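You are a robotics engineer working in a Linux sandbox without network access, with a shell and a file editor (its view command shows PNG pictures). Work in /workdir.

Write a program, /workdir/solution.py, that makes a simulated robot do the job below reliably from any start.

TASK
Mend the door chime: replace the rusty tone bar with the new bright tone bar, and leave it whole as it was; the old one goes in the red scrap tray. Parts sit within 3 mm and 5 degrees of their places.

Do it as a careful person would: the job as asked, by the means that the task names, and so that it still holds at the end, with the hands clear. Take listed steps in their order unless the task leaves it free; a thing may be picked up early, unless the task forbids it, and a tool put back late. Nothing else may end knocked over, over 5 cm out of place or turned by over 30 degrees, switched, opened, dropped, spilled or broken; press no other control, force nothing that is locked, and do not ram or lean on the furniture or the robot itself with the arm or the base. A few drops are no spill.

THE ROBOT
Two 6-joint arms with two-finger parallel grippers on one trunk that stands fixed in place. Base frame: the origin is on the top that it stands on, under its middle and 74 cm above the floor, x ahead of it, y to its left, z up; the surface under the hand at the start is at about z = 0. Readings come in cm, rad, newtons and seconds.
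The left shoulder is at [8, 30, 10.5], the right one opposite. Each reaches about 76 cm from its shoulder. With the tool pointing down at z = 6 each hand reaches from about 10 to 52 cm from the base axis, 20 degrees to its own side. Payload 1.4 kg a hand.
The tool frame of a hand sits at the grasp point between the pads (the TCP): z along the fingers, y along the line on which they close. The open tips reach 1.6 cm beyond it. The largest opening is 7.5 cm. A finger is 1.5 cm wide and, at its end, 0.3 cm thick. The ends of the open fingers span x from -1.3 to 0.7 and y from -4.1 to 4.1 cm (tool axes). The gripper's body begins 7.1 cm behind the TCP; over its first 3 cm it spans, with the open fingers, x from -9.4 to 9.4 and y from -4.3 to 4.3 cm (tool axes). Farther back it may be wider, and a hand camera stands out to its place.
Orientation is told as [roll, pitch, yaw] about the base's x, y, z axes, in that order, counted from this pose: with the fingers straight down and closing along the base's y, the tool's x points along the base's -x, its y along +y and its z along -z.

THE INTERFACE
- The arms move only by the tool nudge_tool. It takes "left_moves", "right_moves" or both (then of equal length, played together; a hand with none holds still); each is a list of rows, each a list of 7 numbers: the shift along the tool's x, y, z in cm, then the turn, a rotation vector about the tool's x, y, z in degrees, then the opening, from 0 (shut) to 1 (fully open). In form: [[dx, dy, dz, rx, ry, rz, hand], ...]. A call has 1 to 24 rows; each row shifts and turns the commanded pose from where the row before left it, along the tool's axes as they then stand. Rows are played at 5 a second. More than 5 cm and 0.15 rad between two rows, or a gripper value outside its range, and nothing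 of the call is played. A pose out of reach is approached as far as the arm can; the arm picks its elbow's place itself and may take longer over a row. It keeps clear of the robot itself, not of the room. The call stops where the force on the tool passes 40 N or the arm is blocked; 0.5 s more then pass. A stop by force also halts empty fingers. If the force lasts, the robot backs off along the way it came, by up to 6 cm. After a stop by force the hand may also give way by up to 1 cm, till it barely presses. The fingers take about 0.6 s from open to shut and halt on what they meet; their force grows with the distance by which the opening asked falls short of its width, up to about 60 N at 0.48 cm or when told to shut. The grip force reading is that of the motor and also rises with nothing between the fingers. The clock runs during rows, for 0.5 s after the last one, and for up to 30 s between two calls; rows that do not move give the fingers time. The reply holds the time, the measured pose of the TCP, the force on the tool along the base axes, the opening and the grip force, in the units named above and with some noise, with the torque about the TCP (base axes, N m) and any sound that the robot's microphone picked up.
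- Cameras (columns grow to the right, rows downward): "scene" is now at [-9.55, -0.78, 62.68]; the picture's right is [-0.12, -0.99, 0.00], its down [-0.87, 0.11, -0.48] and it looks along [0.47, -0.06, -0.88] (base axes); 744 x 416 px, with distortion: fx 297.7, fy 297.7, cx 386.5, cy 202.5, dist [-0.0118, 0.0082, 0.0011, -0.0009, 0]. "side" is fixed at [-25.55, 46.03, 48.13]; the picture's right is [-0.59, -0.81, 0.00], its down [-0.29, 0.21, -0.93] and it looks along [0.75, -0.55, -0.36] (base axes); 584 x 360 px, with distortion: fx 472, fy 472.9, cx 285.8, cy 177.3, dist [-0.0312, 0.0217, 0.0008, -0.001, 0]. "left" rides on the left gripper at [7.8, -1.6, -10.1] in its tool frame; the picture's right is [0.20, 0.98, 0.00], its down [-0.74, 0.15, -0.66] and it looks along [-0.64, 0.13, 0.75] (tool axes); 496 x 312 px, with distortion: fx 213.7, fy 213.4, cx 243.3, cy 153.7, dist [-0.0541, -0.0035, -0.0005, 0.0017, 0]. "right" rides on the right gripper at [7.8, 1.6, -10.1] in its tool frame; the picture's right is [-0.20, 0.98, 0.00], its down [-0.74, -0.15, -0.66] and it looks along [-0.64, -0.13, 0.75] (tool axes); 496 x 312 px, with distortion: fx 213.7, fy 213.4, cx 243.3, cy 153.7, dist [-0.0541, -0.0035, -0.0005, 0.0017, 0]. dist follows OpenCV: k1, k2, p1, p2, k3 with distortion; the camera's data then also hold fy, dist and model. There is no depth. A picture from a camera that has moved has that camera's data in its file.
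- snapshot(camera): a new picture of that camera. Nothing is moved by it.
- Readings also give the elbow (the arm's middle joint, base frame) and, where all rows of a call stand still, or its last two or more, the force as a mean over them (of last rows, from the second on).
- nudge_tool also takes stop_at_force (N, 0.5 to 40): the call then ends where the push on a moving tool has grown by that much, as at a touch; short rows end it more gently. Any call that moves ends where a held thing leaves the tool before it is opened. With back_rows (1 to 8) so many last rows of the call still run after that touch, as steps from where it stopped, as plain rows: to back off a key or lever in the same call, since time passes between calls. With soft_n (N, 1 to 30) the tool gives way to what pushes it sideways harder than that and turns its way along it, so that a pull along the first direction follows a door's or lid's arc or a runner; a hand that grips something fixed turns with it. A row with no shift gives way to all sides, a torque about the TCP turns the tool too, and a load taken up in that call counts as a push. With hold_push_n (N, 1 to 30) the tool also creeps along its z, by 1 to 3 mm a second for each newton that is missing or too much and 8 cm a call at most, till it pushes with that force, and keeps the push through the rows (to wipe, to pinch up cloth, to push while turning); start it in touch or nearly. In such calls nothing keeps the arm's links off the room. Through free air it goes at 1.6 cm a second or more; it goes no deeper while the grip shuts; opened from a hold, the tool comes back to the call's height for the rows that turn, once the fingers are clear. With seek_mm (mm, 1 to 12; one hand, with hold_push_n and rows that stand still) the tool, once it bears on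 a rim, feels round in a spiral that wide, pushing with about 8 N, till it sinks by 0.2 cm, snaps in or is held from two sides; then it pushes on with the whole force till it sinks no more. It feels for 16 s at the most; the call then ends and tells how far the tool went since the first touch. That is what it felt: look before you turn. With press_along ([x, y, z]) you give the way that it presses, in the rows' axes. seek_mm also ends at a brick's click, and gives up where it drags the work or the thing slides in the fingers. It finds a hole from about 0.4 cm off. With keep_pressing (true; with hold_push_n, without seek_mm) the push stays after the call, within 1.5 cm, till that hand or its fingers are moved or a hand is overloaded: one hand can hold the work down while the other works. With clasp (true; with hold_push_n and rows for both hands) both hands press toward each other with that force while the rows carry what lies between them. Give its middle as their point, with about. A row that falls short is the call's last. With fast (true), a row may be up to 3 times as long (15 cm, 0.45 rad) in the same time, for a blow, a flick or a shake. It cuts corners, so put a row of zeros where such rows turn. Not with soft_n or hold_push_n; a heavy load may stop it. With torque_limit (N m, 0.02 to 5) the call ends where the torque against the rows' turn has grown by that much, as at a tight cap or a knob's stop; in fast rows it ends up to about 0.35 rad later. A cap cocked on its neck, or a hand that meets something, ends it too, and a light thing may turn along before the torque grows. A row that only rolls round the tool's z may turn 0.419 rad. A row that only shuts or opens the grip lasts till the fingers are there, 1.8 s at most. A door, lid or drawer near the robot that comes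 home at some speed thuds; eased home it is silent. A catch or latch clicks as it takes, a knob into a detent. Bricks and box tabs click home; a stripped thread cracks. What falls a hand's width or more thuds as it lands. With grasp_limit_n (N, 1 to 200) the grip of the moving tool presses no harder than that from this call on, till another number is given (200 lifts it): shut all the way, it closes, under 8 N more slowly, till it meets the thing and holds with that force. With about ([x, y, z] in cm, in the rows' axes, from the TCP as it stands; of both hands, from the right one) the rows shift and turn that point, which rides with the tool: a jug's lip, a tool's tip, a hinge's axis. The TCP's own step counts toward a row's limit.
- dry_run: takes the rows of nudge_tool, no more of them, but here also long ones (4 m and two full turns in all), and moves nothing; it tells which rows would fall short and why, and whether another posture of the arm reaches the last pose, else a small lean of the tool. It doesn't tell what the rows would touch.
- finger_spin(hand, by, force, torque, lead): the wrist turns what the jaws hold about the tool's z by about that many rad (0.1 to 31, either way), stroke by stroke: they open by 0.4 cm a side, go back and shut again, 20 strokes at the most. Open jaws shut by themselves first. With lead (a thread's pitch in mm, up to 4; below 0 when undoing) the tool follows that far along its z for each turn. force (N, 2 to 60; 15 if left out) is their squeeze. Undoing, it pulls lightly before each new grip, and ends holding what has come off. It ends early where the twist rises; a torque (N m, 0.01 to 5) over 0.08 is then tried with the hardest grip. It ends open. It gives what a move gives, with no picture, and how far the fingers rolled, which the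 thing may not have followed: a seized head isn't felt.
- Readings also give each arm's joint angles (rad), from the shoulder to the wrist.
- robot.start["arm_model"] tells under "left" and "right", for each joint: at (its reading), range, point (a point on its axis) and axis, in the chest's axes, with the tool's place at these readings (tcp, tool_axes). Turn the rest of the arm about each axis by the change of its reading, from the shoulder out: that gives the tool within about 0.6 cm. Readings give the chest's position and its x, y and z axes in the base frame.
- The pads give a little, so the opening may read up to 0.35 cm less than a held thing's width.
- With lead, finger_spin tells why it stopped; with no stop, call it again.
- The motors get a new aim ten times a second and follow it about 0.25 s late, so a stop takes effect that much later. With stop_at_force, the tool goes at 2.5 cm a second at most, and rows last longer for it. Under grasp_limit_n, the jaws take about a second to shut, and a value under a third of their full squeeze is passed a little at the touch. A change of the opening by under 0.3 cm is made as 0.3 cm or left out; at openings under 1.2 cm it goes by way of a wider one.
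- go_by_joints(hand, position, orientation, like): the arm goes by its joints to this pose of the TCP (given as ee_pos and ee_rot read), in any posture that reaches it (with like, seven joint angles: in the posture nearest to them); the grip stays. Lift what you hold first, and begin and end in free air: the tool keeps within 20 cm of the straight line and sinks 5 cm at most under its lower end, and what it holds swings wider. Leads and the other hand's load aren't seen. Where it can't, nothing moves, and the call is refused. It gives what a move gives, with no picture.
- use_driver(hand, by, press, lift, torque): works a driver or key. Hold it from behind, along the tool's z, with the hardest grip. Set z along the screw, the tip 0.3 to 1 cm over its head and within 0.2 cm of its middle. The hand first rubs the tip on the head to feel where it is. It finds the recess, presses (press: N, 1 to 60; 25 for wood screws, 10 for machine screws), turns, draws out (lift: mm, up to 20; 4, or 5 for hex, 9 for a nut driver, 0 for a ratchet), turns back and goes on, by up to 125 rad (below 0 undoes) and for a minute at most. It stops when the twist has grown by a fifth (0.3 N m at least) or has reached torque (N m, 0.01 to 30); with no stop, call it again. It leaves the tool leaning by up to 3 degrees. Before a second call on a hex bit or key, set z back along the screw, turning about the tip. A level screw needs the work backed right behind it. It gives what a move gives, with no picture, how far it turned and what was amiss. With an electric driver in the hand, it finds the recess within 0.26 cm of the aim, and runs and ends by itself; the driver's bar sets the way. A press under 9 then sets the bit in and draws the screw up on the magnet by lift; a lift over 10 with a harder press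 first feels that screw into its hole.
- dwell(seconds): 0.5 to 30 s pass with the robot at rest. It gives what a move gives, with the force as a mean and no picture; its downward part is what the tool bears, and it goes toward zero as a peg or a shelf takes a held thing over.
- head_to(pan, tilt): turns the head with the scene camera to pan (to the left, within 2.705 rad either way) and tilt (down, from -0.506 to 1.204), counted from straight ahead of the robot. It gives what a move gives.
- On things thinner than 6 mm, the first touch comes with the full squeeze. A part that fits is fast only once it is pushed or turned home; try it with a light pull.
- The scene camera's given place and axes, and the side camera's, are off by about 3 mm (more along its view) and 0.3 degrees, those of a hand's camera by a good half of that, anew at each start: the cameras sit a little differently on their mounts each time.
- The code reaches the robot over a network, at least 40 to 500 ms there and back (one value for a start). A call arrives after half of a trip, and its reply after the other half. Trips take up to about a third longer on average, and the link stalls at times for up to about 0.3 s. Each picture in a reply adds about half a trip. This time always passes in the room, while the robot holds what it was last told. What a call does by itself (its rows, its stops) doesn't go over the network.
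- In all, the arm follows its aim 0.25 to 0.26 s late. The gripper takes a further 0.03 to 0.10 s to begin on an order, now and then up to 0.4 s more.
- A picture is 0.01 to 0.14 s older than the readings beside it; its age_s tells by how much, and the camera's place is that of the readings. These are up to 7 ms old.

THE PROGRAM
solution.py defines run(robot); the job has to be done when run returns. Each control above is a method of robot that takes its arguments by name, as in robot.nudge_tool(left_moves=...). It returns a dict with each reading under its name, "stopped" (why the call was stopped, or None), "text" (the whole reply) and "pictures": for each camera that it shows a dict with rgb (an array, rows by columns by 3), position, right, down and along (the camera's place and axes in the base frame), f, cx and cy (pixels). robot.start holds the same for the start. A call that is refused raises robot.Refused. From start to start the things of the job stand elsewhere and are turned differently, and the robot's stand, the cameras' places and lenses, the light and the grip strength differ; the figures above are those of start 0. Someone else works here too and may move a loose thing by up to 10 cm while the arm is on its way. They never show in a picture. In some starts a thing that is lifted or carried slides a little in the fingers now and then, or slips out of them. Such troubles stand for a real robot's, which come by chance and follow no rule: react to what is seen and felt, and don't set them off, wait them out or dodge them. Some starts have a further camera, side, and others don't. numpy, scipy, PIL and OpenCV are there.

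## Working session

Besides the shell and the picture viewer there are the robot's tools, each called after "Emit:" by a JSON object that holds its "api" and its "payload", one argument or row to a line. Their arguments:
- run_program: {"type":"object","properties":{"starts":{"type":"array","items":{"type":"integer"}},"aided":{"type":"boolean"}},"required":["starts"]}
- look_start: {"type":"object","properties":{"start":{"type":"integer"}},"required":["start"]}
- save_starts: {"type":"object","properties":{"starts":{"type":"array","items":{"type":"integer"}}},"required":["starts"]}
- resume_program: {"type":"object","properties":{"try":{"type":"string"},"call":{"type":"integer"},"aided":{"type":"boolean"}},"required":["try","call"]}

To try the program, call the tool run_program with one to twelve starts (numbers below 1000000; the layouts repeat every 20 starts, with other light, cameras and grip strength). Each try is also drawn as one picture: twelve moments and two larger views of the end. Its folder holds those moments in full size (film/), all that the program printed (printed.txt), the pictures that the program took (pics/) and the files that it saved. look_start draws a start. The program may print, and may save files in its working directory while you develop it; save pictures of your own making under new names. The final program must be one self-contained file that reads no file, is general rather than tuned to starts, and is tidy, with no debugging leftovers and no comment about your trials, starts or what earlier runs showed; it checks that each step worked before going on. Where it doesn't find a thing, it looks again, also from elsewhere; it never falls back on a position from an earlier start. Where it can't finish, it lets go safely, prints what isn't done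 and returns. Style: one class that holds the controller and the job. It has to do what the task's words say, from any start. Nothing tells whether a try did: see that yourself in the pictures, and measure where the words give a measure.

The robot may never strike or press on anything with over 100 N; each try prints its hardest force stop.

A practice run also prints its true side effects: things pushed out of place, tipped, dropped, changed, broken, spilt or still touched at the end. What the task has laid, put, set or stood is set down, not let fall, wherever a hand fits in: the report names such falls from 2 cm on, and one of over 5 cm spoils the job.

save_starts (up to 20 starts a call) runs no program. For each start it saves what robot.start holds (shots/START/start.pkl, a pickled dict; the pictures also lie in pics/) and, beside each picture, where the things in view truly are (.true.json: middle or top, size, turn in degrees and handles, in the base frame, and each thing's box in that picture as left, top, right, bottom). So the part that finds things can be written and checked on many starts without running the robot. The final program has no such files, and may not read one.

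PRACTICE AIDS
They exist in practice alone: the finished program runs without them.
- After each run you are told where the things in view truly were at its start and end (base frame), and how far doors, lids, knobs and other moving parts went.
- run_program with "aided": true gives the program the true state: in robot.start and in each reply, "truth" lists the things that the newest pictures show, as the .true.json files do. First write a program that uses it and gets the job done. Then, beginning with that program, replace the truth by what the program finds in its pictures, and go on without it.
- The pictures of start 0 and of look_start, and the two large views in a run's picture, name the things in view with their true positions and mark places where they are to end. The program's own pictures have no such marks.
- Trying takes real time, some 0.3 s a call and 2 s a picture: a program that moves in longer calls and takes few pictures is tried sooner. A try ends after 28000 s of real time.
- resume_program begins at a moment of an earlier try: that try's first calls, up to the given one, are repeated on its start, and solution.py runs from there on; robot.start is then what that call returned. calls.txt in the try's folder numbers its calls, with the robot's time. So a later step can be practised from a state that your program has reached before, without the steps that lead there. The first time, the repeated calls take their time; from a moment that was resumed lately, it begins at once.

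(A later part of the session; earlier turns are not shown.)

View /workdir/runs/020_start28/film.png

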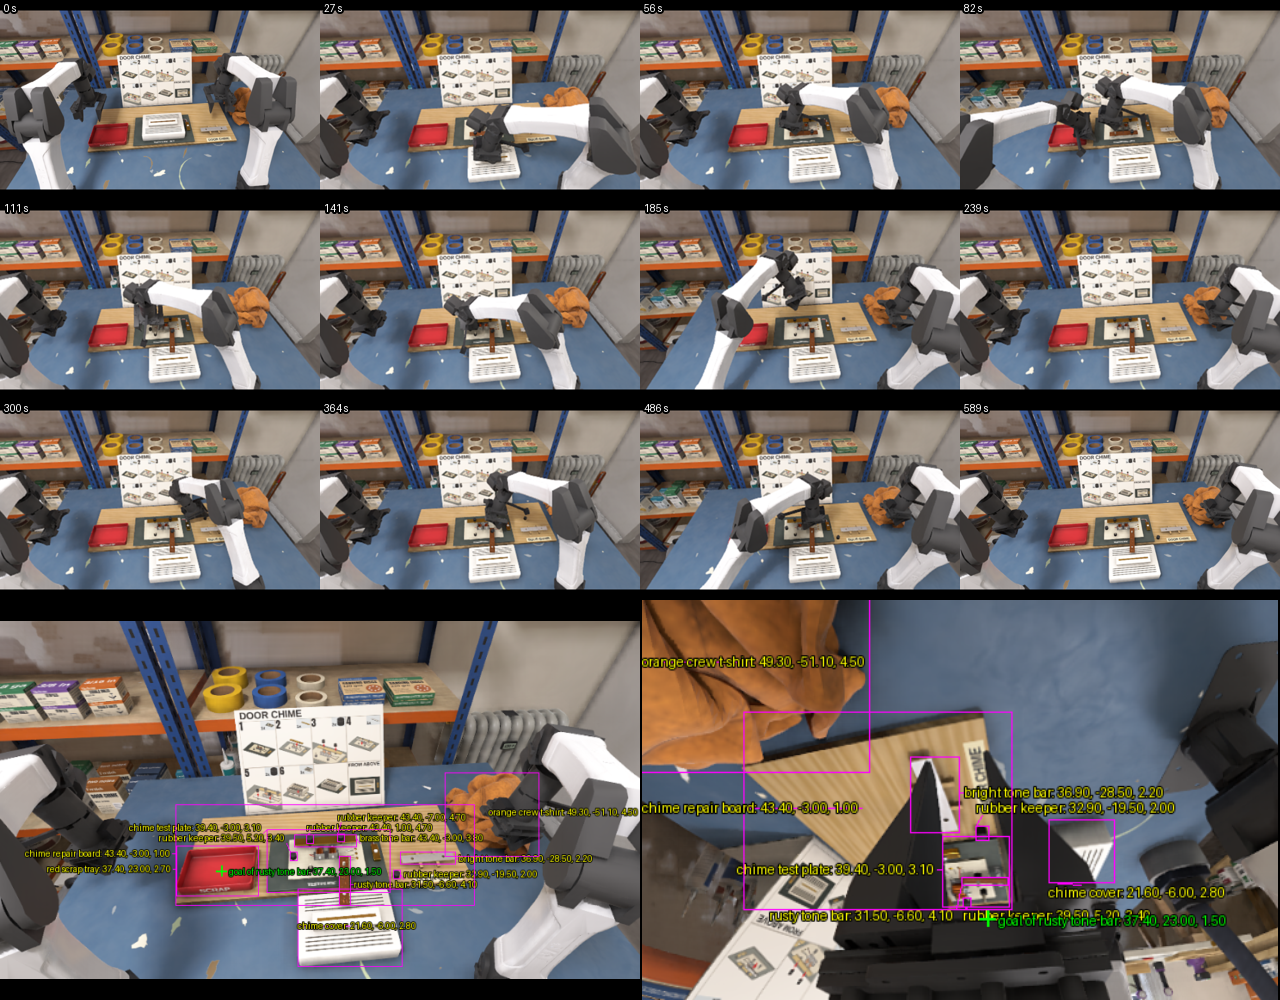

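```bash
cd /workdir; sed -n '/^10[4-9]/p;/^11[01]/p' runs/020_start28/log.txt | cut -c1-140 | head -24; grep -n "^15[0-9].*move\|^16[0-9].*move" runs/020_start28/log.txt | cut -c1-150; RAW=1 SC=1.5 python3 dev/replay.py 020_start28 110 171 >/dev/null 2>&1 || grep -E "^1(0[89]|1[01]|69|7[0-3]).* look" runs/020_start28/log.txt
```

```text
104 152.7 sink r tip [5.05 -22.65 2.41] lead [-0.14 -0.88 -0.36] F [2.8 3.7 3.6] w 1.35 thing [5.00 -21.87 2.71][110.1 0.7 0.9] off [0.03 0.
105 153.7 sink r tip [5.12 -22.65 2.36] lead [-0.21 -1.17 -0.70] F [1.3 4.2 5.2] w 1.35 thing [5.06 -21.87 2.67][110.2 0.7 1.4] off [0.09 0.
106 154.8 sink r tip [5.20 -22.67 2.33] lead [-0.33 -1.45 -1.05] F [1.1 6.5 5.5] w 1.35 thing [5.14 -21.88 2.64][110.6 0.9 2.2] off [0.16 0.
109 158.9 move r tip [4.90 -22.84 4.88] lead [-0.03 -0.11 0.54] F [-2.0 -1.2 -0.2] w 2.67 off [0.02 -0.00 -0.71]
110 158.9 look right sc 0.94 sup 22 x [0.05 0.01 0.04][0.0 0.1 -0.0] g [0.8 0.7 0.8]
111 162.2 move r tip [-7.42 -40.05 12.06] lead [-0.24 -0.09 -0.04] F [-0.2 0.4 -0.6] w 2.67 off [0.22 0.08 -0.33]
815:151 278.8 move r tip [4.32 -22.47 4.78] lead [0.35 0.46 0.47] F [0.3 -0.1 -0.2] w 3.23 off [-0.34 -0.49 -0.83]
817:153 280.3 move r tip [4.38 -22.44 2.65] lead [0.30 0.42 0.13] F [0.2 0.2 0.2] w 3.23 off [-0.29 -0.46 -0.46]
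828:163 292.5 move r tip [4.80 -23.67 2.86] lead [0.33 0.45 -0.41] F [-0.8 -0.7 2.5] w 1.35 thing [4.79 -23.13 2.50][15.8 16.3 -88.8] off [-0.20 -0.45
```

```bash
cd /workdir; ls; wc -l src/*; cat dev/build.sh; cat src/a_geom.py src/b_model.py
```

```text
dev
pics
runs
shots
solution.py
src
src_v1
src_v2
start0
   81 src/a_geom.py
  136 src/b_model.py
  370 src/c_vision.py
  842 src/d_job.py
 1429 total
cd /workdir; cat src/a_geom.py src/b_model.py src/c_vision.py src/d_job.py dev/hook.py > solution.py; python3 -c "import ast;ast.parse(open('/workdir/solution.py').read())"
"""Mend the door chime: cover off, keepers off, rusty bar to the scrap tray, then all back with the bright bar.

Lengths are in cm, poses are 4 x 4 matrices in the base frame. Things are found by fitting the edges of simple
solid models to the pictures; the same fits keep correcting the arms' readings.
"""
from itertools import product
from types import SimpleNamespace as Record

import cv2
import numpy as np
from numpy.linalg import inv, norm
from scipy.optimize import linprog
from scipy.spatial.transform import Rotation

# ------------------------------------------------------------------------------------------------ geometry

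FINGERS_DOWN = np.diag([-1.0, 1.0, -1.0])


def pose(position=(0, 0, 0), axes=None):
    T = np.eye(4)
    T[:3, 3] = position
    if axes is not None:
        T[:3, :3] = axes
    return T


def flat_pose(position=(0, 0, 0), yaw=0.0):
    return pose(position, Rotation.from_euler("z", yaw).as_matrix())


def yaw_of(T):
    """Heading of a thing, told by its long (y) axis."""
    return np.arctan2(-T[0, 1], T[1, 1])


def lean_of(T):
    """Angle in degrees between a thing's z axis and the vertical."""
    return np.degrees(np.arccos(np.clip(T[2, 2], -1, 1)))


def raised(T, height):
    return pose((0, 0, height)) @ T


def apply(T, points):
    return np.asarray(points, float) @ T[:3, :3].T + T[:3, 3]


def twist(x):
    """The pose for a shift x[:3] and a rotation vector x[3:]."""
    return pose(x[:3], Rotation.from_rotvec(x[3:]).as_matrix())


def untwist(T):
    return np.r_[T[:3, 3], Rotation.from_matrix(T[:3, :3]).as_rotvec()]


def gap(A, B, lever=10):
    """How far two poses differ, with each rad of turn counted as that many cm."""
    return norm(untwist(inv(A) @ B) * np.repeat([1, lever], 3))


def between(A, B, share):
    """A pose on the way between two tool poses; the hand never turns through facing backward."""
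    a, b = (Rotation.from_matrix(T[:3, :3] @ FINGERS_DOWN).as_euler("ZXY") for T in (A, B))
    axes = Rotation.from_euler("ZXY", a + share * (b - a)).as_matrix() @ FINGERS_DOWN
    return pose(A[:3, 3] + share * (B - A)[:3, 3], axes)


def crossing(eyes, points):
    """The point nearest to the lines from each eye through its point."""
    sights = (points - eyes) / norm(points - eyes, axis=1)[:, None]
    across = np.eye(3) - sights[:, :, None] * sights[:, None] * 0.999
    return np.linalg.solve(across.sum(0), np.einsum("nij,nj->i", across, points))


def spread(shifts, degrees):
    """Covariance of a twist from its standard deviations."""
    return np.diag(np.r_[shifts, np.radians(degrees)] ** 2)


# -------------------------------------------------------------------------------------------------- models

TABLE, WOOD, SLATE, CREAM = (70, 100, 140), (165, 132, 82), (62, 74, 72), (175, 175, 163)
WHITE, RUBBER, BRASS, RUST = (195, 195, 200), (42, 42, 46), (125, 88, 18), (105, 55, 28)
STEEL, ZINC, RED, LABEL = (185, 188, 210), (125, 125, 130), (160, 28, 38), (185, 180, 150)


def block(half_x, half_y, z, colour, at=(0, 0), top=1.0, foot=0.0, shiny=False):
    """A box; top and foot weigh its upper edges and, where a side is in view, its lower ones.

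    A shiny solid may show lighter or darker than what lies behind it.
    """
    return Record(low=np.array([at[0] - half_x, at[1] - half_y, z[0]], float), radius=0.0, top=top, foot=foot,
                  high=np.array([at[0] + half_x, at[1] + half_y, z[1]], float), colour=np.array(colour, float),
                  shiny=shiny)


def post(radius, z, colour, at=(0, 0), top=1.0, foot=0.0, shiny=False):
    """An upright cylinder; one of no height stands for a hole."""
    solid = block(radius, radius, z, colour, at, top, foot, shiny)
    solid.radius = radius
    return solid


def shifted(body, by):
    return [Record(**{**vars(solid), "low": solid.low + by, "high": solid.high + by}) for solid in body]


def corners(solid):
    return np.array(list(product(*zip(solid.low, solid.high))))


BOARD_TOP, PLATE_TOP, BASE_TOP, BAR_SEAT, PIN_TOP = 1.2, 1.9, 2.5, 3.6, 5.05
BAR_THICKNESS, BAR_X, PIN_Y, COVER_SEAT, COVER_ROOF, TRAY_FLOOR = 0.3, -4.0, 4.0, 2.0, 4.2, 0.3
KEEPER_SEAT, KEEPER_MIDDLE, RESTS = BAR_SEAT + BAR_THICKNESS, np.array([0, 0, 0.75]), (-2.5, -25.5, 2.0)
TURNING_PLACES, HANDOVER_PLACE = [(5, -23, BOARD_TOP), (9, -23, BOARD_TOP)], (0, 5.3, BASE_TOP)

# The repair board and the chime that stands on it. Their origin is on the table under the chime's middle, with y
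# along the bars.
BOARD = [
    block(60, 90, (-1, 0), TABLE, top=0),
    block(13.2, 34.9, (0, BOARD_TOP), WOOD, (4, 0), top=0.5),
    *(block(2.45, 0.35, (BOARD_TOP, RESTS[2]), WOOD, (RESTS[0], RESTS[1] + y), top=0) for y in (-2.2, 2.2)),
    block(1.0, 6.0, (BOARD_TOP, BOARD_TOP + 0.01), LABEL, (-7.85, -26.5), top=0),
]
CHIME = [
    block(6.0, 9.47, (PLATE_TOP, BASE_TOP), CREAM),
    block(8.5, 14.5, (BOARD_TOP, PLATE_TOP), SLATE),
    block(2.5, 0.9, (PLATE_TOP, 2.8), BRASS, (0, -12.6), top=0.2),
    post(0.5, (2.8, 3.3), WHITE, (0, -12.6), top=0),
    block(1.3, 2.8, (BASE_TOP, 5.0), ZINC, top=0),
    block(1.1, 8.0, (BAR_SEAT, KEEPER_SEAT), BRASS, (-BAR_X, 0)),
    *(post(0.78, (KEEPER_SEAT, 5.3), RUBBER, (-BAR_X, y), top=0.3) for y in (-PIN_Y, PIN_Y)),
    *(post(0.3, (BASE_TOP, PIN_TOP), ZINC, (BAR_X, y), top=0) for y in (-PIN_Y, PIN_Y)),
]

# The loose things, each with its origin in the middle of its underside.
COVER = [
    block(6.43, 9.92, (0, COVER_ROOF), WHITE, top=0.4),
    block(1.8, 6.9, (COVER_ROOF, 5.6), WHITE, top=0),
    block(0.3, 6.0, (5.6, 5.62), BRASS),
    *(block(0.12, 8.5, (COVER_ROOF, COVER_ROOF + 0.01), RUBBER, (side * (2.8 + 0.8 * i), 0))
      for side in (-1, 1) for i in range(4)),
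]
KEEPER = [post(0.78, (0, 1.4), RUBBER, foot=0.7)]
BAR_HOLES = [post(0.38, (BAR_THICKNESS, BAR_THICKNESS + 0.01), RUBBER, (0, y), top=0.4, shiny=True)
             for y in (-PIN_Y, PIN_Y)]
RUSTY_BAR = [block(1.1, 6.75, (0, BAR_THICKNESS), RUST, foot=0.6), *BAR_HOLES]
BRIGHT_BAR = [block(1.1, 6.75, (0, BAR_THICKNESS), STEEL, shiny=True), *BAR_HOLES]
TRAY = [
    block(5.5, 8.5, (0, TRAY_FLOOR), RED, top=0),
    *(block(0.2, 8.5, (0, 3.0), RED, (x, 0), foot=0.3) for x in (-5.3, 5.3)),
    *(block(5.5, 0.2, (0, 3.0), RED, (0, y), foot=0.3) for y in (-8.3, 8.3)),
]

# The hand, in the tool frame. The finger is the one at +y, measured from its gripping face.
FINGERTIP = np.array([0.2, 0.0, 1.6])
FINGER_EDGES = np.array([[(0.70, 0.31, 1.06), (0.69, 0.64, -0.75)], [(0.69, 0.88, -1.56), (0.67, 2.11, -4.47)],
                         [(-3.90, 0.12, -2.28), (-1.60, -0.02, 0.20)]])
FINGER_HULL = np.array([(0.7, 0, 1.6), (-0.3, 0, 1.6), (0.7, 0.3, 1.55), (-0.3, 0.3, 1.55), (0.7, 0.5, 0.3),
                        (-1.6, 0, 0.2), (0.7, 0.8, -1), (-3.3, 0.1, -1.7), (0.7, 2.5, -5.3), (0.7, 2.5, -7),
                        (0.7, 0, -7), (-5.0, 0.1, -3.6), (-4.4, 2.5, -6.3), (-9.4, 0.1, -7.4), (-9.4, 2.5, -8)])
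PALM_HULL = np.array(list(product((-3, 0.8), (-4.8, 4.8), (-6.4, -9))))
CAMERA_HULL = np.array(list(product((6.5, 9.4), (-3.5, 0, 3.5), (-8.5, -12))))
TILTS = range(-35, 36, 10)  # degrees by which it may lean with the fingertips just over a flat top


def fingers(width):
    return [(FINGER_HULL + [0, width / 2, 0]) * [1, side, 1] for side in (-1, 1)]


def hand_points(width):
    """Points of the hand that may meet something first."""
    pairs = np.triu_indices(len(FINGER_HULL))
    return np.vstack([CAMERA_HULL, *((hull[:, None] + hull)[pairs] / 2 for hull in fingers(width))])


def hand_pose(tip, yaw, tilt, lean=0):
    """The tool's pose with its fingertips at tip. Its body leans by tilt degrees to the camera's side and by lean
    degrees to the left of that."""
    axes = Rotation.from_euler("ZXY", [yaw, -np.radians(lean), -np.radians(tilt)]).as_matrix() @ FINGERS_DOWN
    return pose(tip - axes @ FINGERTIP, axes)


def top_level(scene, points, grow=0.0):
    """The height of the highest solid within grow of each point's place; scene holds (body, pose)."""
    level = np.zeros(points.shape[:-1])
    for body, T in scene:
        back = flat_pose(yaw=-yaw_of(T))
        places = points[..., :2] @ back[:2, :2].T
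        for solid in body:
            box = apply(back @ T, corners(solid))
            inside = ((places > box.min(0)[:2] - grow) & (places < box.max(0)[:2] + grow)).all(-1)
            level = np.maximum(level, inside * box[:, 2].max())
    return level


def at_rest(plan, scene, T):
    """How a flat thing with that solid's outline comes to lie on the scene when it is let down at T."""
    half = plan.high[:2]
    rim = np.array(list(product(*(np.linspace(-0.9 * size, 0.9 * size, 2 * int(size) + 1) for size in half), [0])))
    rim = rim[(abs(rim[:, :2]) > half - 1.5).any(1)]
    level = top_level(scene, apply(T, rim), 0.15)
    x, y, z = linprog([0, 0, 1], -rim - [0, 0, 1], -level, bounds=[(-0.5, 0.5), (-0.5, 0.5), (0, None)]).x
    return flat_pose((*T[:2, 3], z), yaw_of(T)) @ twist([0, 0, 0, np.arcsin(y), -np.arcsin(x), 0])


def keeper_pose(middle, bearing, lean):
    """The pose of a keeper whose closed end leans by that many degrees toward the bearing."""
    return pose(middle, Rotation.from_euler("ZY", [bearing, np.radians(lean)]).as_matrix()) @ pose(-KEEPER_MIDDLE)


def keeper_poses(middle, count):
    """A keeper standing, and lying along that many bearings."""
    return [keeper_pose(middle, 0, 0), *(keeper_pose(middle, i * np.pi / count, 90) for i in range(count))]
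```

```bash
cd /workdir; cat src/c_vision.py
```

```text
# -------------------------------------------------------------------------------------------------- vision

def make_view(picture):
    """A picture with its lens data; `camera` is the camera's pose, `free` masks out the robot's own hand."""
    axes = np.array([picture["right"], picture["down"], picture["along"]], float).T
    return Record(rgb=np.asarray(picture["rgb"], np.float32), free=np.ones(picture["rgb"].shape[:2], bool),
                  camera=pose(picture["position"], Rotation.from_matrix(axes).as_matrix()), gain=np.ones(3),
                  focal=np.array([picture["f"], picture.get("fy", picture["f"])]),
                  centre=np.array([picture["cx"], picture["cy"]]),
                  dist=np.array(picture.get("dist", np.zeros(5)), float))


def project(view, points):
    """Pixels of points given in the camera's frame."""
    z = np.maximum(points[..., 2], 0.5)
    x, y = np.clip(points[..., 0] / z, -1.7, 1.7), np.clip(points[..., 1] / z, -1.2, 1.2)
    k1, k2, p1, p2, k3 = view.dist
    r = x * x + y * y
    radial = 1 + r * (k1 + r * (k2 + r * k3))
    bent = [x * radial + 2 * p1 * x * y + p2 * (r + 2 * x * x), y * radial + p1 * (r + 2 * y * y) + 2 * p2 * x * y]
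    return np.stack(bent, -1) * view.focal + view.centre


def rays(view, pixels):
    """Lines of sight, in the camera's frame and scaled to depth 1."""
    K = np.array([[view.focal[0], 0, view.centre[0]], [0, view.focal[1], view.centre[1]], [0, 0, 1]])
    flat = cv2.undistortPoints(np.asarray(pixels, float).reshape(-1, 1, 2), K, view.dist)[:, 0]
    return np.c_[flat, np.ones(len(flat))]


def sample(image, pixels):
    """Values of an image at a two-dimensional array of pixels."""
    pixels = pixels.astype(np.float32)
    return cv2.remap(image, pixels[..., 0], pixels[..., 1], cv2.INTER_LINEAR, borderMode=cv2.BORDER_REPLICATE)


def in_sight(view, pixels, border=3):
    height, width = view.free.shape
    u, v = np.rint(pixels[..., 0]).astype(int), np.rint(pixels[..., 1]).astype(int)
    inside = (u >= border) & (u < width - border) & (v >= border) & (v < height - border)
    return inside & view.free[np.clip(v, 0, height - 1), np.clip(u, 0, width - 1)]


def mask_hand(view, mount, width):
    """Marks the pixels that the camera's own gripper covers."""
    covered = np.zeros(view.free.shape, np.uint8)
    for hull in [PALM_HULL, *fingers(width)]:
        pixels = np.rint(project(view, apply(inv(mount), hull))).astype(np.int32)
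        cv2.fillConvexPoly(covered, cv2.convexHull(pixels), 1)
    view.free = cv2.dilate(covered, np.ones((5, 5), np.uint8)) == 0


def cast(scene, sights):
    """Depth and colour of what each line of sight meets; scene holds (body, pose in the camera's frame)."""
    depth, colour = np.full(len(sights), np.inf), np.full((len(sights), 3), np.nan)
    for body, T in scene:
        eye, ray = inv(T)[:3, 3], sights @ T[:3, :3] + 1e-12
        for solid in body:
            a, b = (solid.low - eye) / ray, (solid.high - eye) / ray
            enter, leave = np.minimum(a, b), np.maximum(a, b)
            if solid.radius:
                off = (eye - (solid.low + solid.high) / 2)[:2]
                square, half = (ray[:, :2] ** 2).sum(1), ray[:, :2] @ off
                gap = half ** 2 - square * (off @ off - solid.radius ** 2)
                root = np.sqrt(np.maximum(gap, 0))
                enter[:, :2] = np.where(gap > 0, (-half - root) / square, np.inf)[:, None]
                leave[:, :2] = ((root - half) / square)[:, None]
            t = enter.max(1)
            hit = (t > 0) & (t < leave.min(1)) & (t < depth)
            depth[hit] = t[hit]
            colour[hit] = solid.colour * np.where(enter[hit, 2] < t[hit], 0.8, 1.0)[:, None]
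    return depth, colour


def segment(a, b, gap, weight):
    """Rows of (point, direction, weight) along a straight edge."""
    a, b = np.array(a, float), np.array(b, float)
    length = norm(b - a)
    count = int(np.clip(round(length / gap), 3, 40))
    share = (np.arange(count)[:, None] + 0.5) / count
    return np.c_[a + share * (b - a), np.tile(np.r_[(b - a) / length, weight], (count, 1))]


def outline(solid, eye, gap):
    """Rows of (point, direction, weight, shiny) along a solid's outline as seen from eye."""
    (x0, y0, z0), (x1, y1, z1) = solid.low, solid.high
    painted = z1 - z0 < 0.05
    rows = []
    if solid.radius:
        middle = (solid.low + solid.high)[:2] / 2
        to_eye = eye[:2] - middle
        for angle in np.linspace(0, 2 * np.pi, 28, endpoint=False):
            out = np.array([np.cos(angle), np.sin(angle)])
            near = to_eye @ out > solid.radius
            upper = to_eye @ out > -0.5 if painted else near != (eye[2] > z1)
            lower = not painted and near != (eye[2] < z0)
            rows.append([[*(middle + solid.radius * out), z, -out[1], out[0], 0, weight]
                         for z, weight in ((z1, solid.top * upper), (z0, solid.foot * lower))])
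        if not painted and norm(to_eye) > 1.2 * solid.radius:
            for side in (-1, 1):
                angle = np.arctan2(to_eye[1], to_eye[0]) + side * np.arccos(solid.radius / norm(to_eye))
                x, y = middle + solid.radius * np.array([np.cos(angle), np.sin(angle)])
                rows.append(segment((x, y, z0), (x, y, z1), gap / 3, solid.top))
    else:
        ring = [(x0, y0), (x1, y0), (x1, y1), (x0, y1), (x0, y0)]
        for i, near in enumerate([eye[1] < y0, eye[0] > x1, eye[1] > y1, eye[0] < x0]):
            z, weight = (z0, solid.foot) if near and not painted and not solid.shiny else (z1, solid.top)
            rows.append(segment((*ring[i], z), (*ring[i + 1], z), gap, weight))
    rows = np.vstack(rows)
    return np.c_[rows, np.full(len(rows), solid.shiny)]


def edge_pixels(view, T, points, directions):
    """Pixels of edge points, and the unit vectors along and across the edge there."""
    pixels = project(view, apply(T, points))
    along = project(view, apply(T, points + 0.01 * directions)) - pixels
    along /= norm(along, axis=1)[:, None] + 1e-12
    return pixels, along, along[:, ::-1] * [1, -1]


def visible_edges(view, body, T, others, gap_px=7):
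    """The edge points of a body that should show, each with the way the colour should change across it."""
    gap = gap_px * max(norm(T[:3, 3]), 12) / view.focal[0]
    rows = np.vstack([outline(solid, inv(T)[:3, 3], gap) for solid in body if solid.top])
    pixels, _, across = edge_pixels(view, T, rows[:, :3], rows[:, 3:6])
    depth = apply(T, rows[:, :3])[:, 2]
    keep = in_sight(view, pixels) & (depth > 2) & (rows[:, 6] > 0)
    rows, pixels, across, depth = rows[keep], pixels[keep], across[keep], depth[keep]
    change = np.zeros((len(rows), 3))
    if len(rows):
        sights = rays(view, np.vstack([pixels, pixels + 0.6 * across, pixels - 0.6 * across]))
        met, colour = cast([(body, T), *others], sights)
        _, one_side, other_side = np.split(colour, 3)
        change, grey = one_side - other_side, one_side + other_side
        hue = change - grey * ((change * grey).sum(1) / (grey * grey).sum(1))[:, None]
        change = np.where((norm(hue, axis=1) > np.maximum(0.65 * norm(change, axis=1), 35))[:, None], hue, change)
        change = np.where(rows[:, 7:], 50, change) * (met[:len(rows)] > depth - 0.15)[:, None]
    keep = norm(change, axis=1) > 35
    return Record(points=rows[keep, :3], directions=rows[keep, 3:6], weights=rows[keep, 6], shiny=rows[keep, 7] > 0,
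                  change=change[keep] / norm(change[keep], axis=1)[:, None])


def contrast(edges, change):
    """How strongly colour changes, given for each edge point along the last axis but one, speak for that edge."""
    return np.where(edges.shiny, 0.8 * norm(change, axis=-1), (change * edges.change).sum(-1))


def edge_offsets(view, edges, T, reach):
    """For each edge point: how many pixels across it the picture's edge lies, and how clear that is (0 to 1)."""
    pixels, along, across = edge_pixels(view, T, edges.points, edges.directions)
    steps = np.arange(-reach - 2.5, reach + 2.6, 0.5)
    lines = pixels[:, None] + steps[None, :, None] * across[:, None]
    colours = sum(sample(view.rgb, lines + shift * along[:, None]) for shift in (-1.2, 0, 1.2)) / 3
    taps = np.arange(-4, 5) * 0.5
    kernel = taps * np.exp(-taps ** 2)
    change = cv2.filter2D(colours, -1, (kernel / (kernel @ taps))[None].astype(np.float32))[:, 4:-4]
    slope = contrast(edges, change.transpose(1, 0, 2)).T
    steps, middle = steps[5:-5], slope[:, 1:-1]
    peak = (middle > slope[:, :-2]) & (middle >= slope[:, 2:])
    merit = peak * np.sqrt(np.maximum(middle, 0)) * np.exp(-0.5 * (steps / (1.2 * reach)) ** 2)
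    best, row = merit.argmax(1), np.arange(len(merit))
    a, b, c = slope[row, best], slope[row, best + 1], slope[row, best + 2]
    found = (merit.max(1) > 0) & (b > 3.5)
    offsets = found * (steps[best] + 0.25 * (a - c) / np.minimum(a - 2 * b + c, -1e-6))
    found &= in_sight(view, pixels + offsets[:, None] * across)
    return pixels, across, offsets, found * np.clip(b / 15, 0, 1)


def refine(view, edges_at, T0, pivot, cov, x=None, reaches=(6, 4, 2.5, 1.5, 1.5)):
    """Fits the pose T0 (camera's frame) to the picture's edges by a twist x about pivot, with prior covariance cov."""
    x = np.zeros(6) if x is None else x.copy()
    rest, prior = inv(pivot) @ T0, inv(cov)
    for turn, reach in enumerate(reaches):
        T = pivot @ twist(x) @ rest
        if turn in (0, 2):
            edges = edges_at(T)
        if len(edges.points) < 6:
            return Record(T=T0, x=np.zeros(6), cov=cov, score=0.0, ends=0.0, support=0.0)
        pixels, across, offsets, clear = edge_offsets(view, edges, T, reach)
        moved = [project(view, apply(pivot @ twist(x + 1e-4 * unit) @ rest, edges.points)) for unit in np.eye(6)]
        J = ((np.array(moved) - pixels) * across).sum(2).T / 1e-4
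        step = np.zeros(6)
        for scale in np.array([0.7, 0.45, 0.3, 0.3]) * reach:
            weights = clear * edges.weights / (1 + ((offsets - J @ step) / scale) ** 2) ** 2 / 0.6 ** 2
            information = J.T @ (J * weights[:, None]) + prior
            step = np.linalg.solve(information, J.T @ (weights * offsets) - prior @ x)
        x += step
    matched = (clear > 0) & (abs(offsets - J @ step) < 1)
    support, crosswise = edges.weights @ matched, edges.weights * edges.directions[:, 0] ** 2
    return Record(T=pivot @ twist(x) @ rest, x=x, cov=inv(information), score=support / edges.weights.sum(),
                  ends=crosswise @ matched / (crosswise.sum() + 0.5), support=support, edges=edges, matched=matched)


def fit(view, body, T0, pivot, cov, others=(), count=1200):
    """Like refine, for a body that may lie well off T0: a random search within cov gives the starting points."""
    def edges_at(T, gap_px=7):
        return visible_edges(view, body, T, others, gap_px)

    starts = [np.zeros(6)]
    edges = edges_at(T0, 12)
    if len(edges.points) >= 6:
        root, random = np.linalg.cholesky(cov), np.random.default_rng(0)
        points = apply(inv(pivot) @ T0, edges.points)
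        across = edge_pixels(view, T0, edges.points, edges.directions)[2]
        draws = random.normal(size=(count, 6))
        for blur, scatter, survivors in ((4, 0.3, 60), (2.5, 0.12, 30), (1.5, 0, 0)):
            image, x = cv2.GaussianBlur(view.rgb, (0, 0), 0.8 * blur), draws @ root.T
            turns = Rotation.from_rotvec(x[:, 3:]).as_matrix()
            pixels = project(view, apply(pivot, points @ turns.transpose(0, 2, 1) + x[:, None, :3]))
            change = sample(image, pixels + blur * across) - sample(image, pixels - blur * across)
            merit = (np.tanh(contrast(edges, change) / 40) * in_sight(view, pixels)) @ edges.weights
            draws = draws[np.argsort(0.004 * (draws ** 2).sum(1) - merit / edges.weights.sum())]
            if survivors:
                draws = np.repeat(draws[:survivors], count // survivors, 0) + scatter * random.normal(size=(count, 6))
        starts += list(draws[:30:10] @ root.T)
    fits = [refine(view, edges_at, T0, pivot, cov, x) for x in starts]
    return max(fits, key=lambda one: one.score * min(1, one.support / 15) - 0.004 * one.x @ inv(cov) @ one.x)


def finger_edges(width):
    """The outline of both fingers, for finding how a hand camera sits on its mount."""
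    rows = np.vstack([segment(*((ends + [0, width / 2, 0]) * [1, side, 1])[::side], 0.25, 1.0)
                      for side in (-1, 1) for ends in FINGER_EDGES])
    return Record(points=rows[:, :3], directions=rows[:, 3:6], weights=4 * rows[:, 6], shiny=False,
                  change=np.full((len(rows), 3), 3 ** -0.5))


def colour_gain(view, scene):
    """How much brighter each colour channel is than in the models."""
    height, width = view.free.shape
    pixels = np.stack(np.meshgrid(np.arange(6, width, 12), np.arange(6, height, 12)), -1)[view.free[6::12, 6::12]]
    depth, expected = cast(scene, rays(view, pixels))
    known = np.isfinite(depth) & (expected[:, 0] >= expected[:, 2] - 10)
    if known.sum() < 20:
        return np.ones(3)
    return np.median((view.rgb[pixels[known, 1], pixels[known, 0]] + 5) / (expected[known] + 5), axis=0)


def likeness(colours, model):
    """From 0 to 1, how well colours fit a model's colour, which may lie in shadow."""
    off = np.log(colours + 12) - np.log(np.asarray(model) + 12.0)
    shade = off.mean(-1)
    tint = ((off - shade[..., None]) ** 2).sum(-1)
    return np.nan_to_num(np.exp(-tint / (2 * 0.2 ** 2) - (shade + 0.1) ** 2 / (2 * 0.4 ** 2)))


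def colour_share(view, colour, points, scene):
    """For each point, from 0 to 1: how much the picture shows that colour there rather than the scene's."""
    points = apply(inv(view.camera), points)
    pixels = project(view, points)
    colours = sample(cv2.GaussianBlur(view.rgb, (0, 0), 0.7), pixels) / view.gain
    behind = cast([(body, inv(view.camera) @ T) for body, T in scene], points.reshape(-1, 3))[1]
    alike = likeness(colours, colour)
    alike /= alike + likeness(colours, behind.reshape(colours.shape)) + 0.15
    return np.where(in_sight(view, pixels) & (points[..., 2] > 2), alike, np.nan)


def open_end(view, T):
    """Above 0 if the picture speaks for a keeper at T having its hole where the model has it, below 0 if against."""
    T = inv(view.camera) @ T
    facing = T[:3, 2] @ T[:3, 3] / norm(T[:3, 3])
    angles = np.linspace(0, 2 * np.pi, 12, endpoint=False)
    circle = np.c_[np.cos(angles), np.sin(angles), np.zeros(12)]
    pixels = project(view, apply(T, np.array([0.14 * circle, 0.55 * circle]) + (facing < 0) * 2 * KEEPER_MIDDLE))
    if abs(facing) < 0.5 or not in_sight(view, pixels).all():
        return 0.0
    middle, rim = sample(cv2.GaussianBlur(view.rgb, (0, 0), 0.7), pixels).mean(2) + 3
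    return facing * (0.72 - middle.min() / np.median(rim))


def grid(middle, radius, cell):
    axis = np.arange(-int(radius / cell), int(radius / cell) + 1) * cell
    return np.stack(np.meshgrid(middle[0] + axis, middle[1] + axis, indexing="ij"), -1)


def peaks(score, places, apart, count=4):
    """Indices of the highest scores that lie that far apart."""
    found = []
    while len(found) < count and score.max() > 0.15:
        found.append(np.unravel_index(score.argmax(), score.shape))
        score = score * (norm(places - places[found[-1]], axis=-1) > apart)
    return found


def sweep(view, plan, scene, middle, radius):
    """Likely poses, best first, of a thing with that box's colour and outline resting on the scene near middle."""
    half = (plan.high - plan.low)[:2] / 2
    cell, rim = np.clip(half[0] / 5, 0.2, 0.5), max(0.7, 0.25 * half[0])
    reach = norm(half) + 1.4 * rim + cell
    places, kernel_places = grid(middle, radius + reach, cell), grid((0, 0), reach, cell)
    level = top_level(scene, places)
    alike = np.nan_to_num(colour_share(view, plan.colour, np.dstack([places, level + plan.high[2]]), scene), nan=0.25)
    yaws, scores = np.radians(np.arange(-90, 90, 5)), []
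    for yaw in yaws:
        beyond = (abs(kernel_places @ flat_pose(yaw=yaw)[:2, :2]) - half).max(-1)
        inner, ring = beyond < 0, (beyond > 0.4 * rim) & (beyond < 1.4 * rim)
        kernel = inner / inner.sum() - ring / ring.sum()
        scores.append(cv2.filter2D(alike.astype(np.float32), -1, kernel.astype(np.float32)))
    score, best_yaw = np.max(scores, 0) * (norm(places - middle[:2], axis=-1) < radius), np.argmax(scores, 0)
    return [flat_pose((*places[at], level[at]), yaws[best_yaw[at]])
            for at in peaks(score, places, max(1.5 * half[0], 0.5 * half[1]))]


def dark_spots(view, scene, middle, radius):
    """Likely places, best first, of a keeper's middle: unexplained dark spots that stand out to nearly all sides."""
    places = grid(middle, radius, 0.25)
    points = np.dstack([places, top_level(scene, places) + KEEPER_MIDDLE[2]])
    seen = apply(inv(view.camera), points)
    sights = seen / norm(seen, axis=-1)[..., None]
    across = np.cross(sights, (0, 1, 0))
    across /= norm(across, axis=-1)[..., None]
    ways = [across * np.cos(angle) + np.cross(sights, across) * np.sin(angle) for angle in np.arange(12) * np.pi / 6]
    image = cv2.GaussianBlur(view.rgb, (0, 0), 0.9) / view.gain.astype(np.float32)
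    inner = np.array([sample(image, project(view, seen + 0.45 * way)) for way in ways[::2]])
    rings = np.array([sample(image, project(view, seen + 1.35 * way)) for way in ways])
    change = np.log(rings + 12) - np.log(inner.mean(0) + 12)
    shade = change.mean(-1)
    stands_out = np.percentile(np.maximum(shade, 0) + 2 * norm(change - shade[..., None], axis=-1), 20, axis=0)
    expected = cast([(body, inv(view.camera) @ T) for body, T in scene], seen.reshape(-1, 3))[1]
    unexplained = ~(expected.max(1) <= max(RUBBER)).reshape(shade.shape[1:])
    score = np.tanh(3 * stands_out) * np.sqrt(likeness(inner, 1.2 * np.array(RUBBER)).mean(0)) * unexplained
    score *= in_sight(view, project(view, seen)) & (seen[..., 2] > 2)
    return [points[at] for at in peaks(score, places, 2.0, 6)]


# ---------------------------------------------------------------------------------------------- arm model

def forward(model, chest, joints):
    """The tool's pose at these joint readings, its Jacobian in the tool's axes, and each joint's share of sag."""
    T, points, axes = chest, [], []
    for at, point, axis, angle in zip(model["at"], model["point"], model["axis"], joints):
        points.append(apply(T, point))
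        axes.append(T[:3, :3] @ axis)
        turn = Rotation.from_rotvec(np.array(axis) * (angle - at)).as_matrix()
        T = T @ pose(point - turn @ point, turn)
    T = T @ pose(model["tcp"], Rotation.from_matrix(np.array(model["tool_axes"]).T).as_matrix())
    swing = np.cross(axes, T[:3, 3] - np.array(points))
    return T, np.c_[swing @ T[:3, :3], axes @ T[:3, :3]].T, -swing[:, 2] / 30


def inverse(model, chest, goal, joints, spare):
    """Joint readings, spare rad inside their ranges, that bring the tool nearest to goal, and by how far (cm, with
    turns counted in) they miss it. At the end of a range the tool leans rather than leave its place."""
    low, high = np.array(model["range"], float).T
    low, high = low + spare * (high > low), high - spare * (high > low)
    weights = np.array([1, 1, 1, 12, 12, 12.0])
    for _ in range(40):
        T, J, _ = forward(model, chest, joints)
        miss, J = untwist(inv(T) @ goal) * weights, J * weights[:, None] * (high > low)
        for _ in range(2):
            step = np.linalg.solve(J.T @ J + np.eye(len(joints)), J.T @ miss)
            J *= np.where(step > 0, joints < high, joints > low)
        before, joints = joints, np.clip(joints + step / max(1, abs(step).max() / 0.4), low, high)
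        if abs(joints - before).max() < 2e-4:
            break
    return joints, norm(miss)


def error_map(model, chest, joints):
    """How joint offsets, sag, a shift of the base, one of the tool and loose play move the tool off its reading."""
    T, J, sag = forward(model, chest, joints)
    return np.c_[J, J * sag, np.r_[T[:3, :3].T, np.zeros((3, 3))], np.eye(6), np.eye(6)]


STIFFNESS = np.array([8000, 8000, 8000, 8000, 1000, 1000, 1000.0])  # of the joints, in N cm per rad
MOST_YIELD = 0.18  # rad; a joint that lags more counts as blocked
PLAY = spread((0.06, 0.06, 0.05), (0.12, 0.12, 0.12))
ERROR_PRIOR = np.diag(np.r_[[0.03] * 7, [0.015] * 7, [0.7] * 3, [0.25] * 3, [0.004] * 3, np.sqrt(np.diag(PLAY))] ** 2)
```

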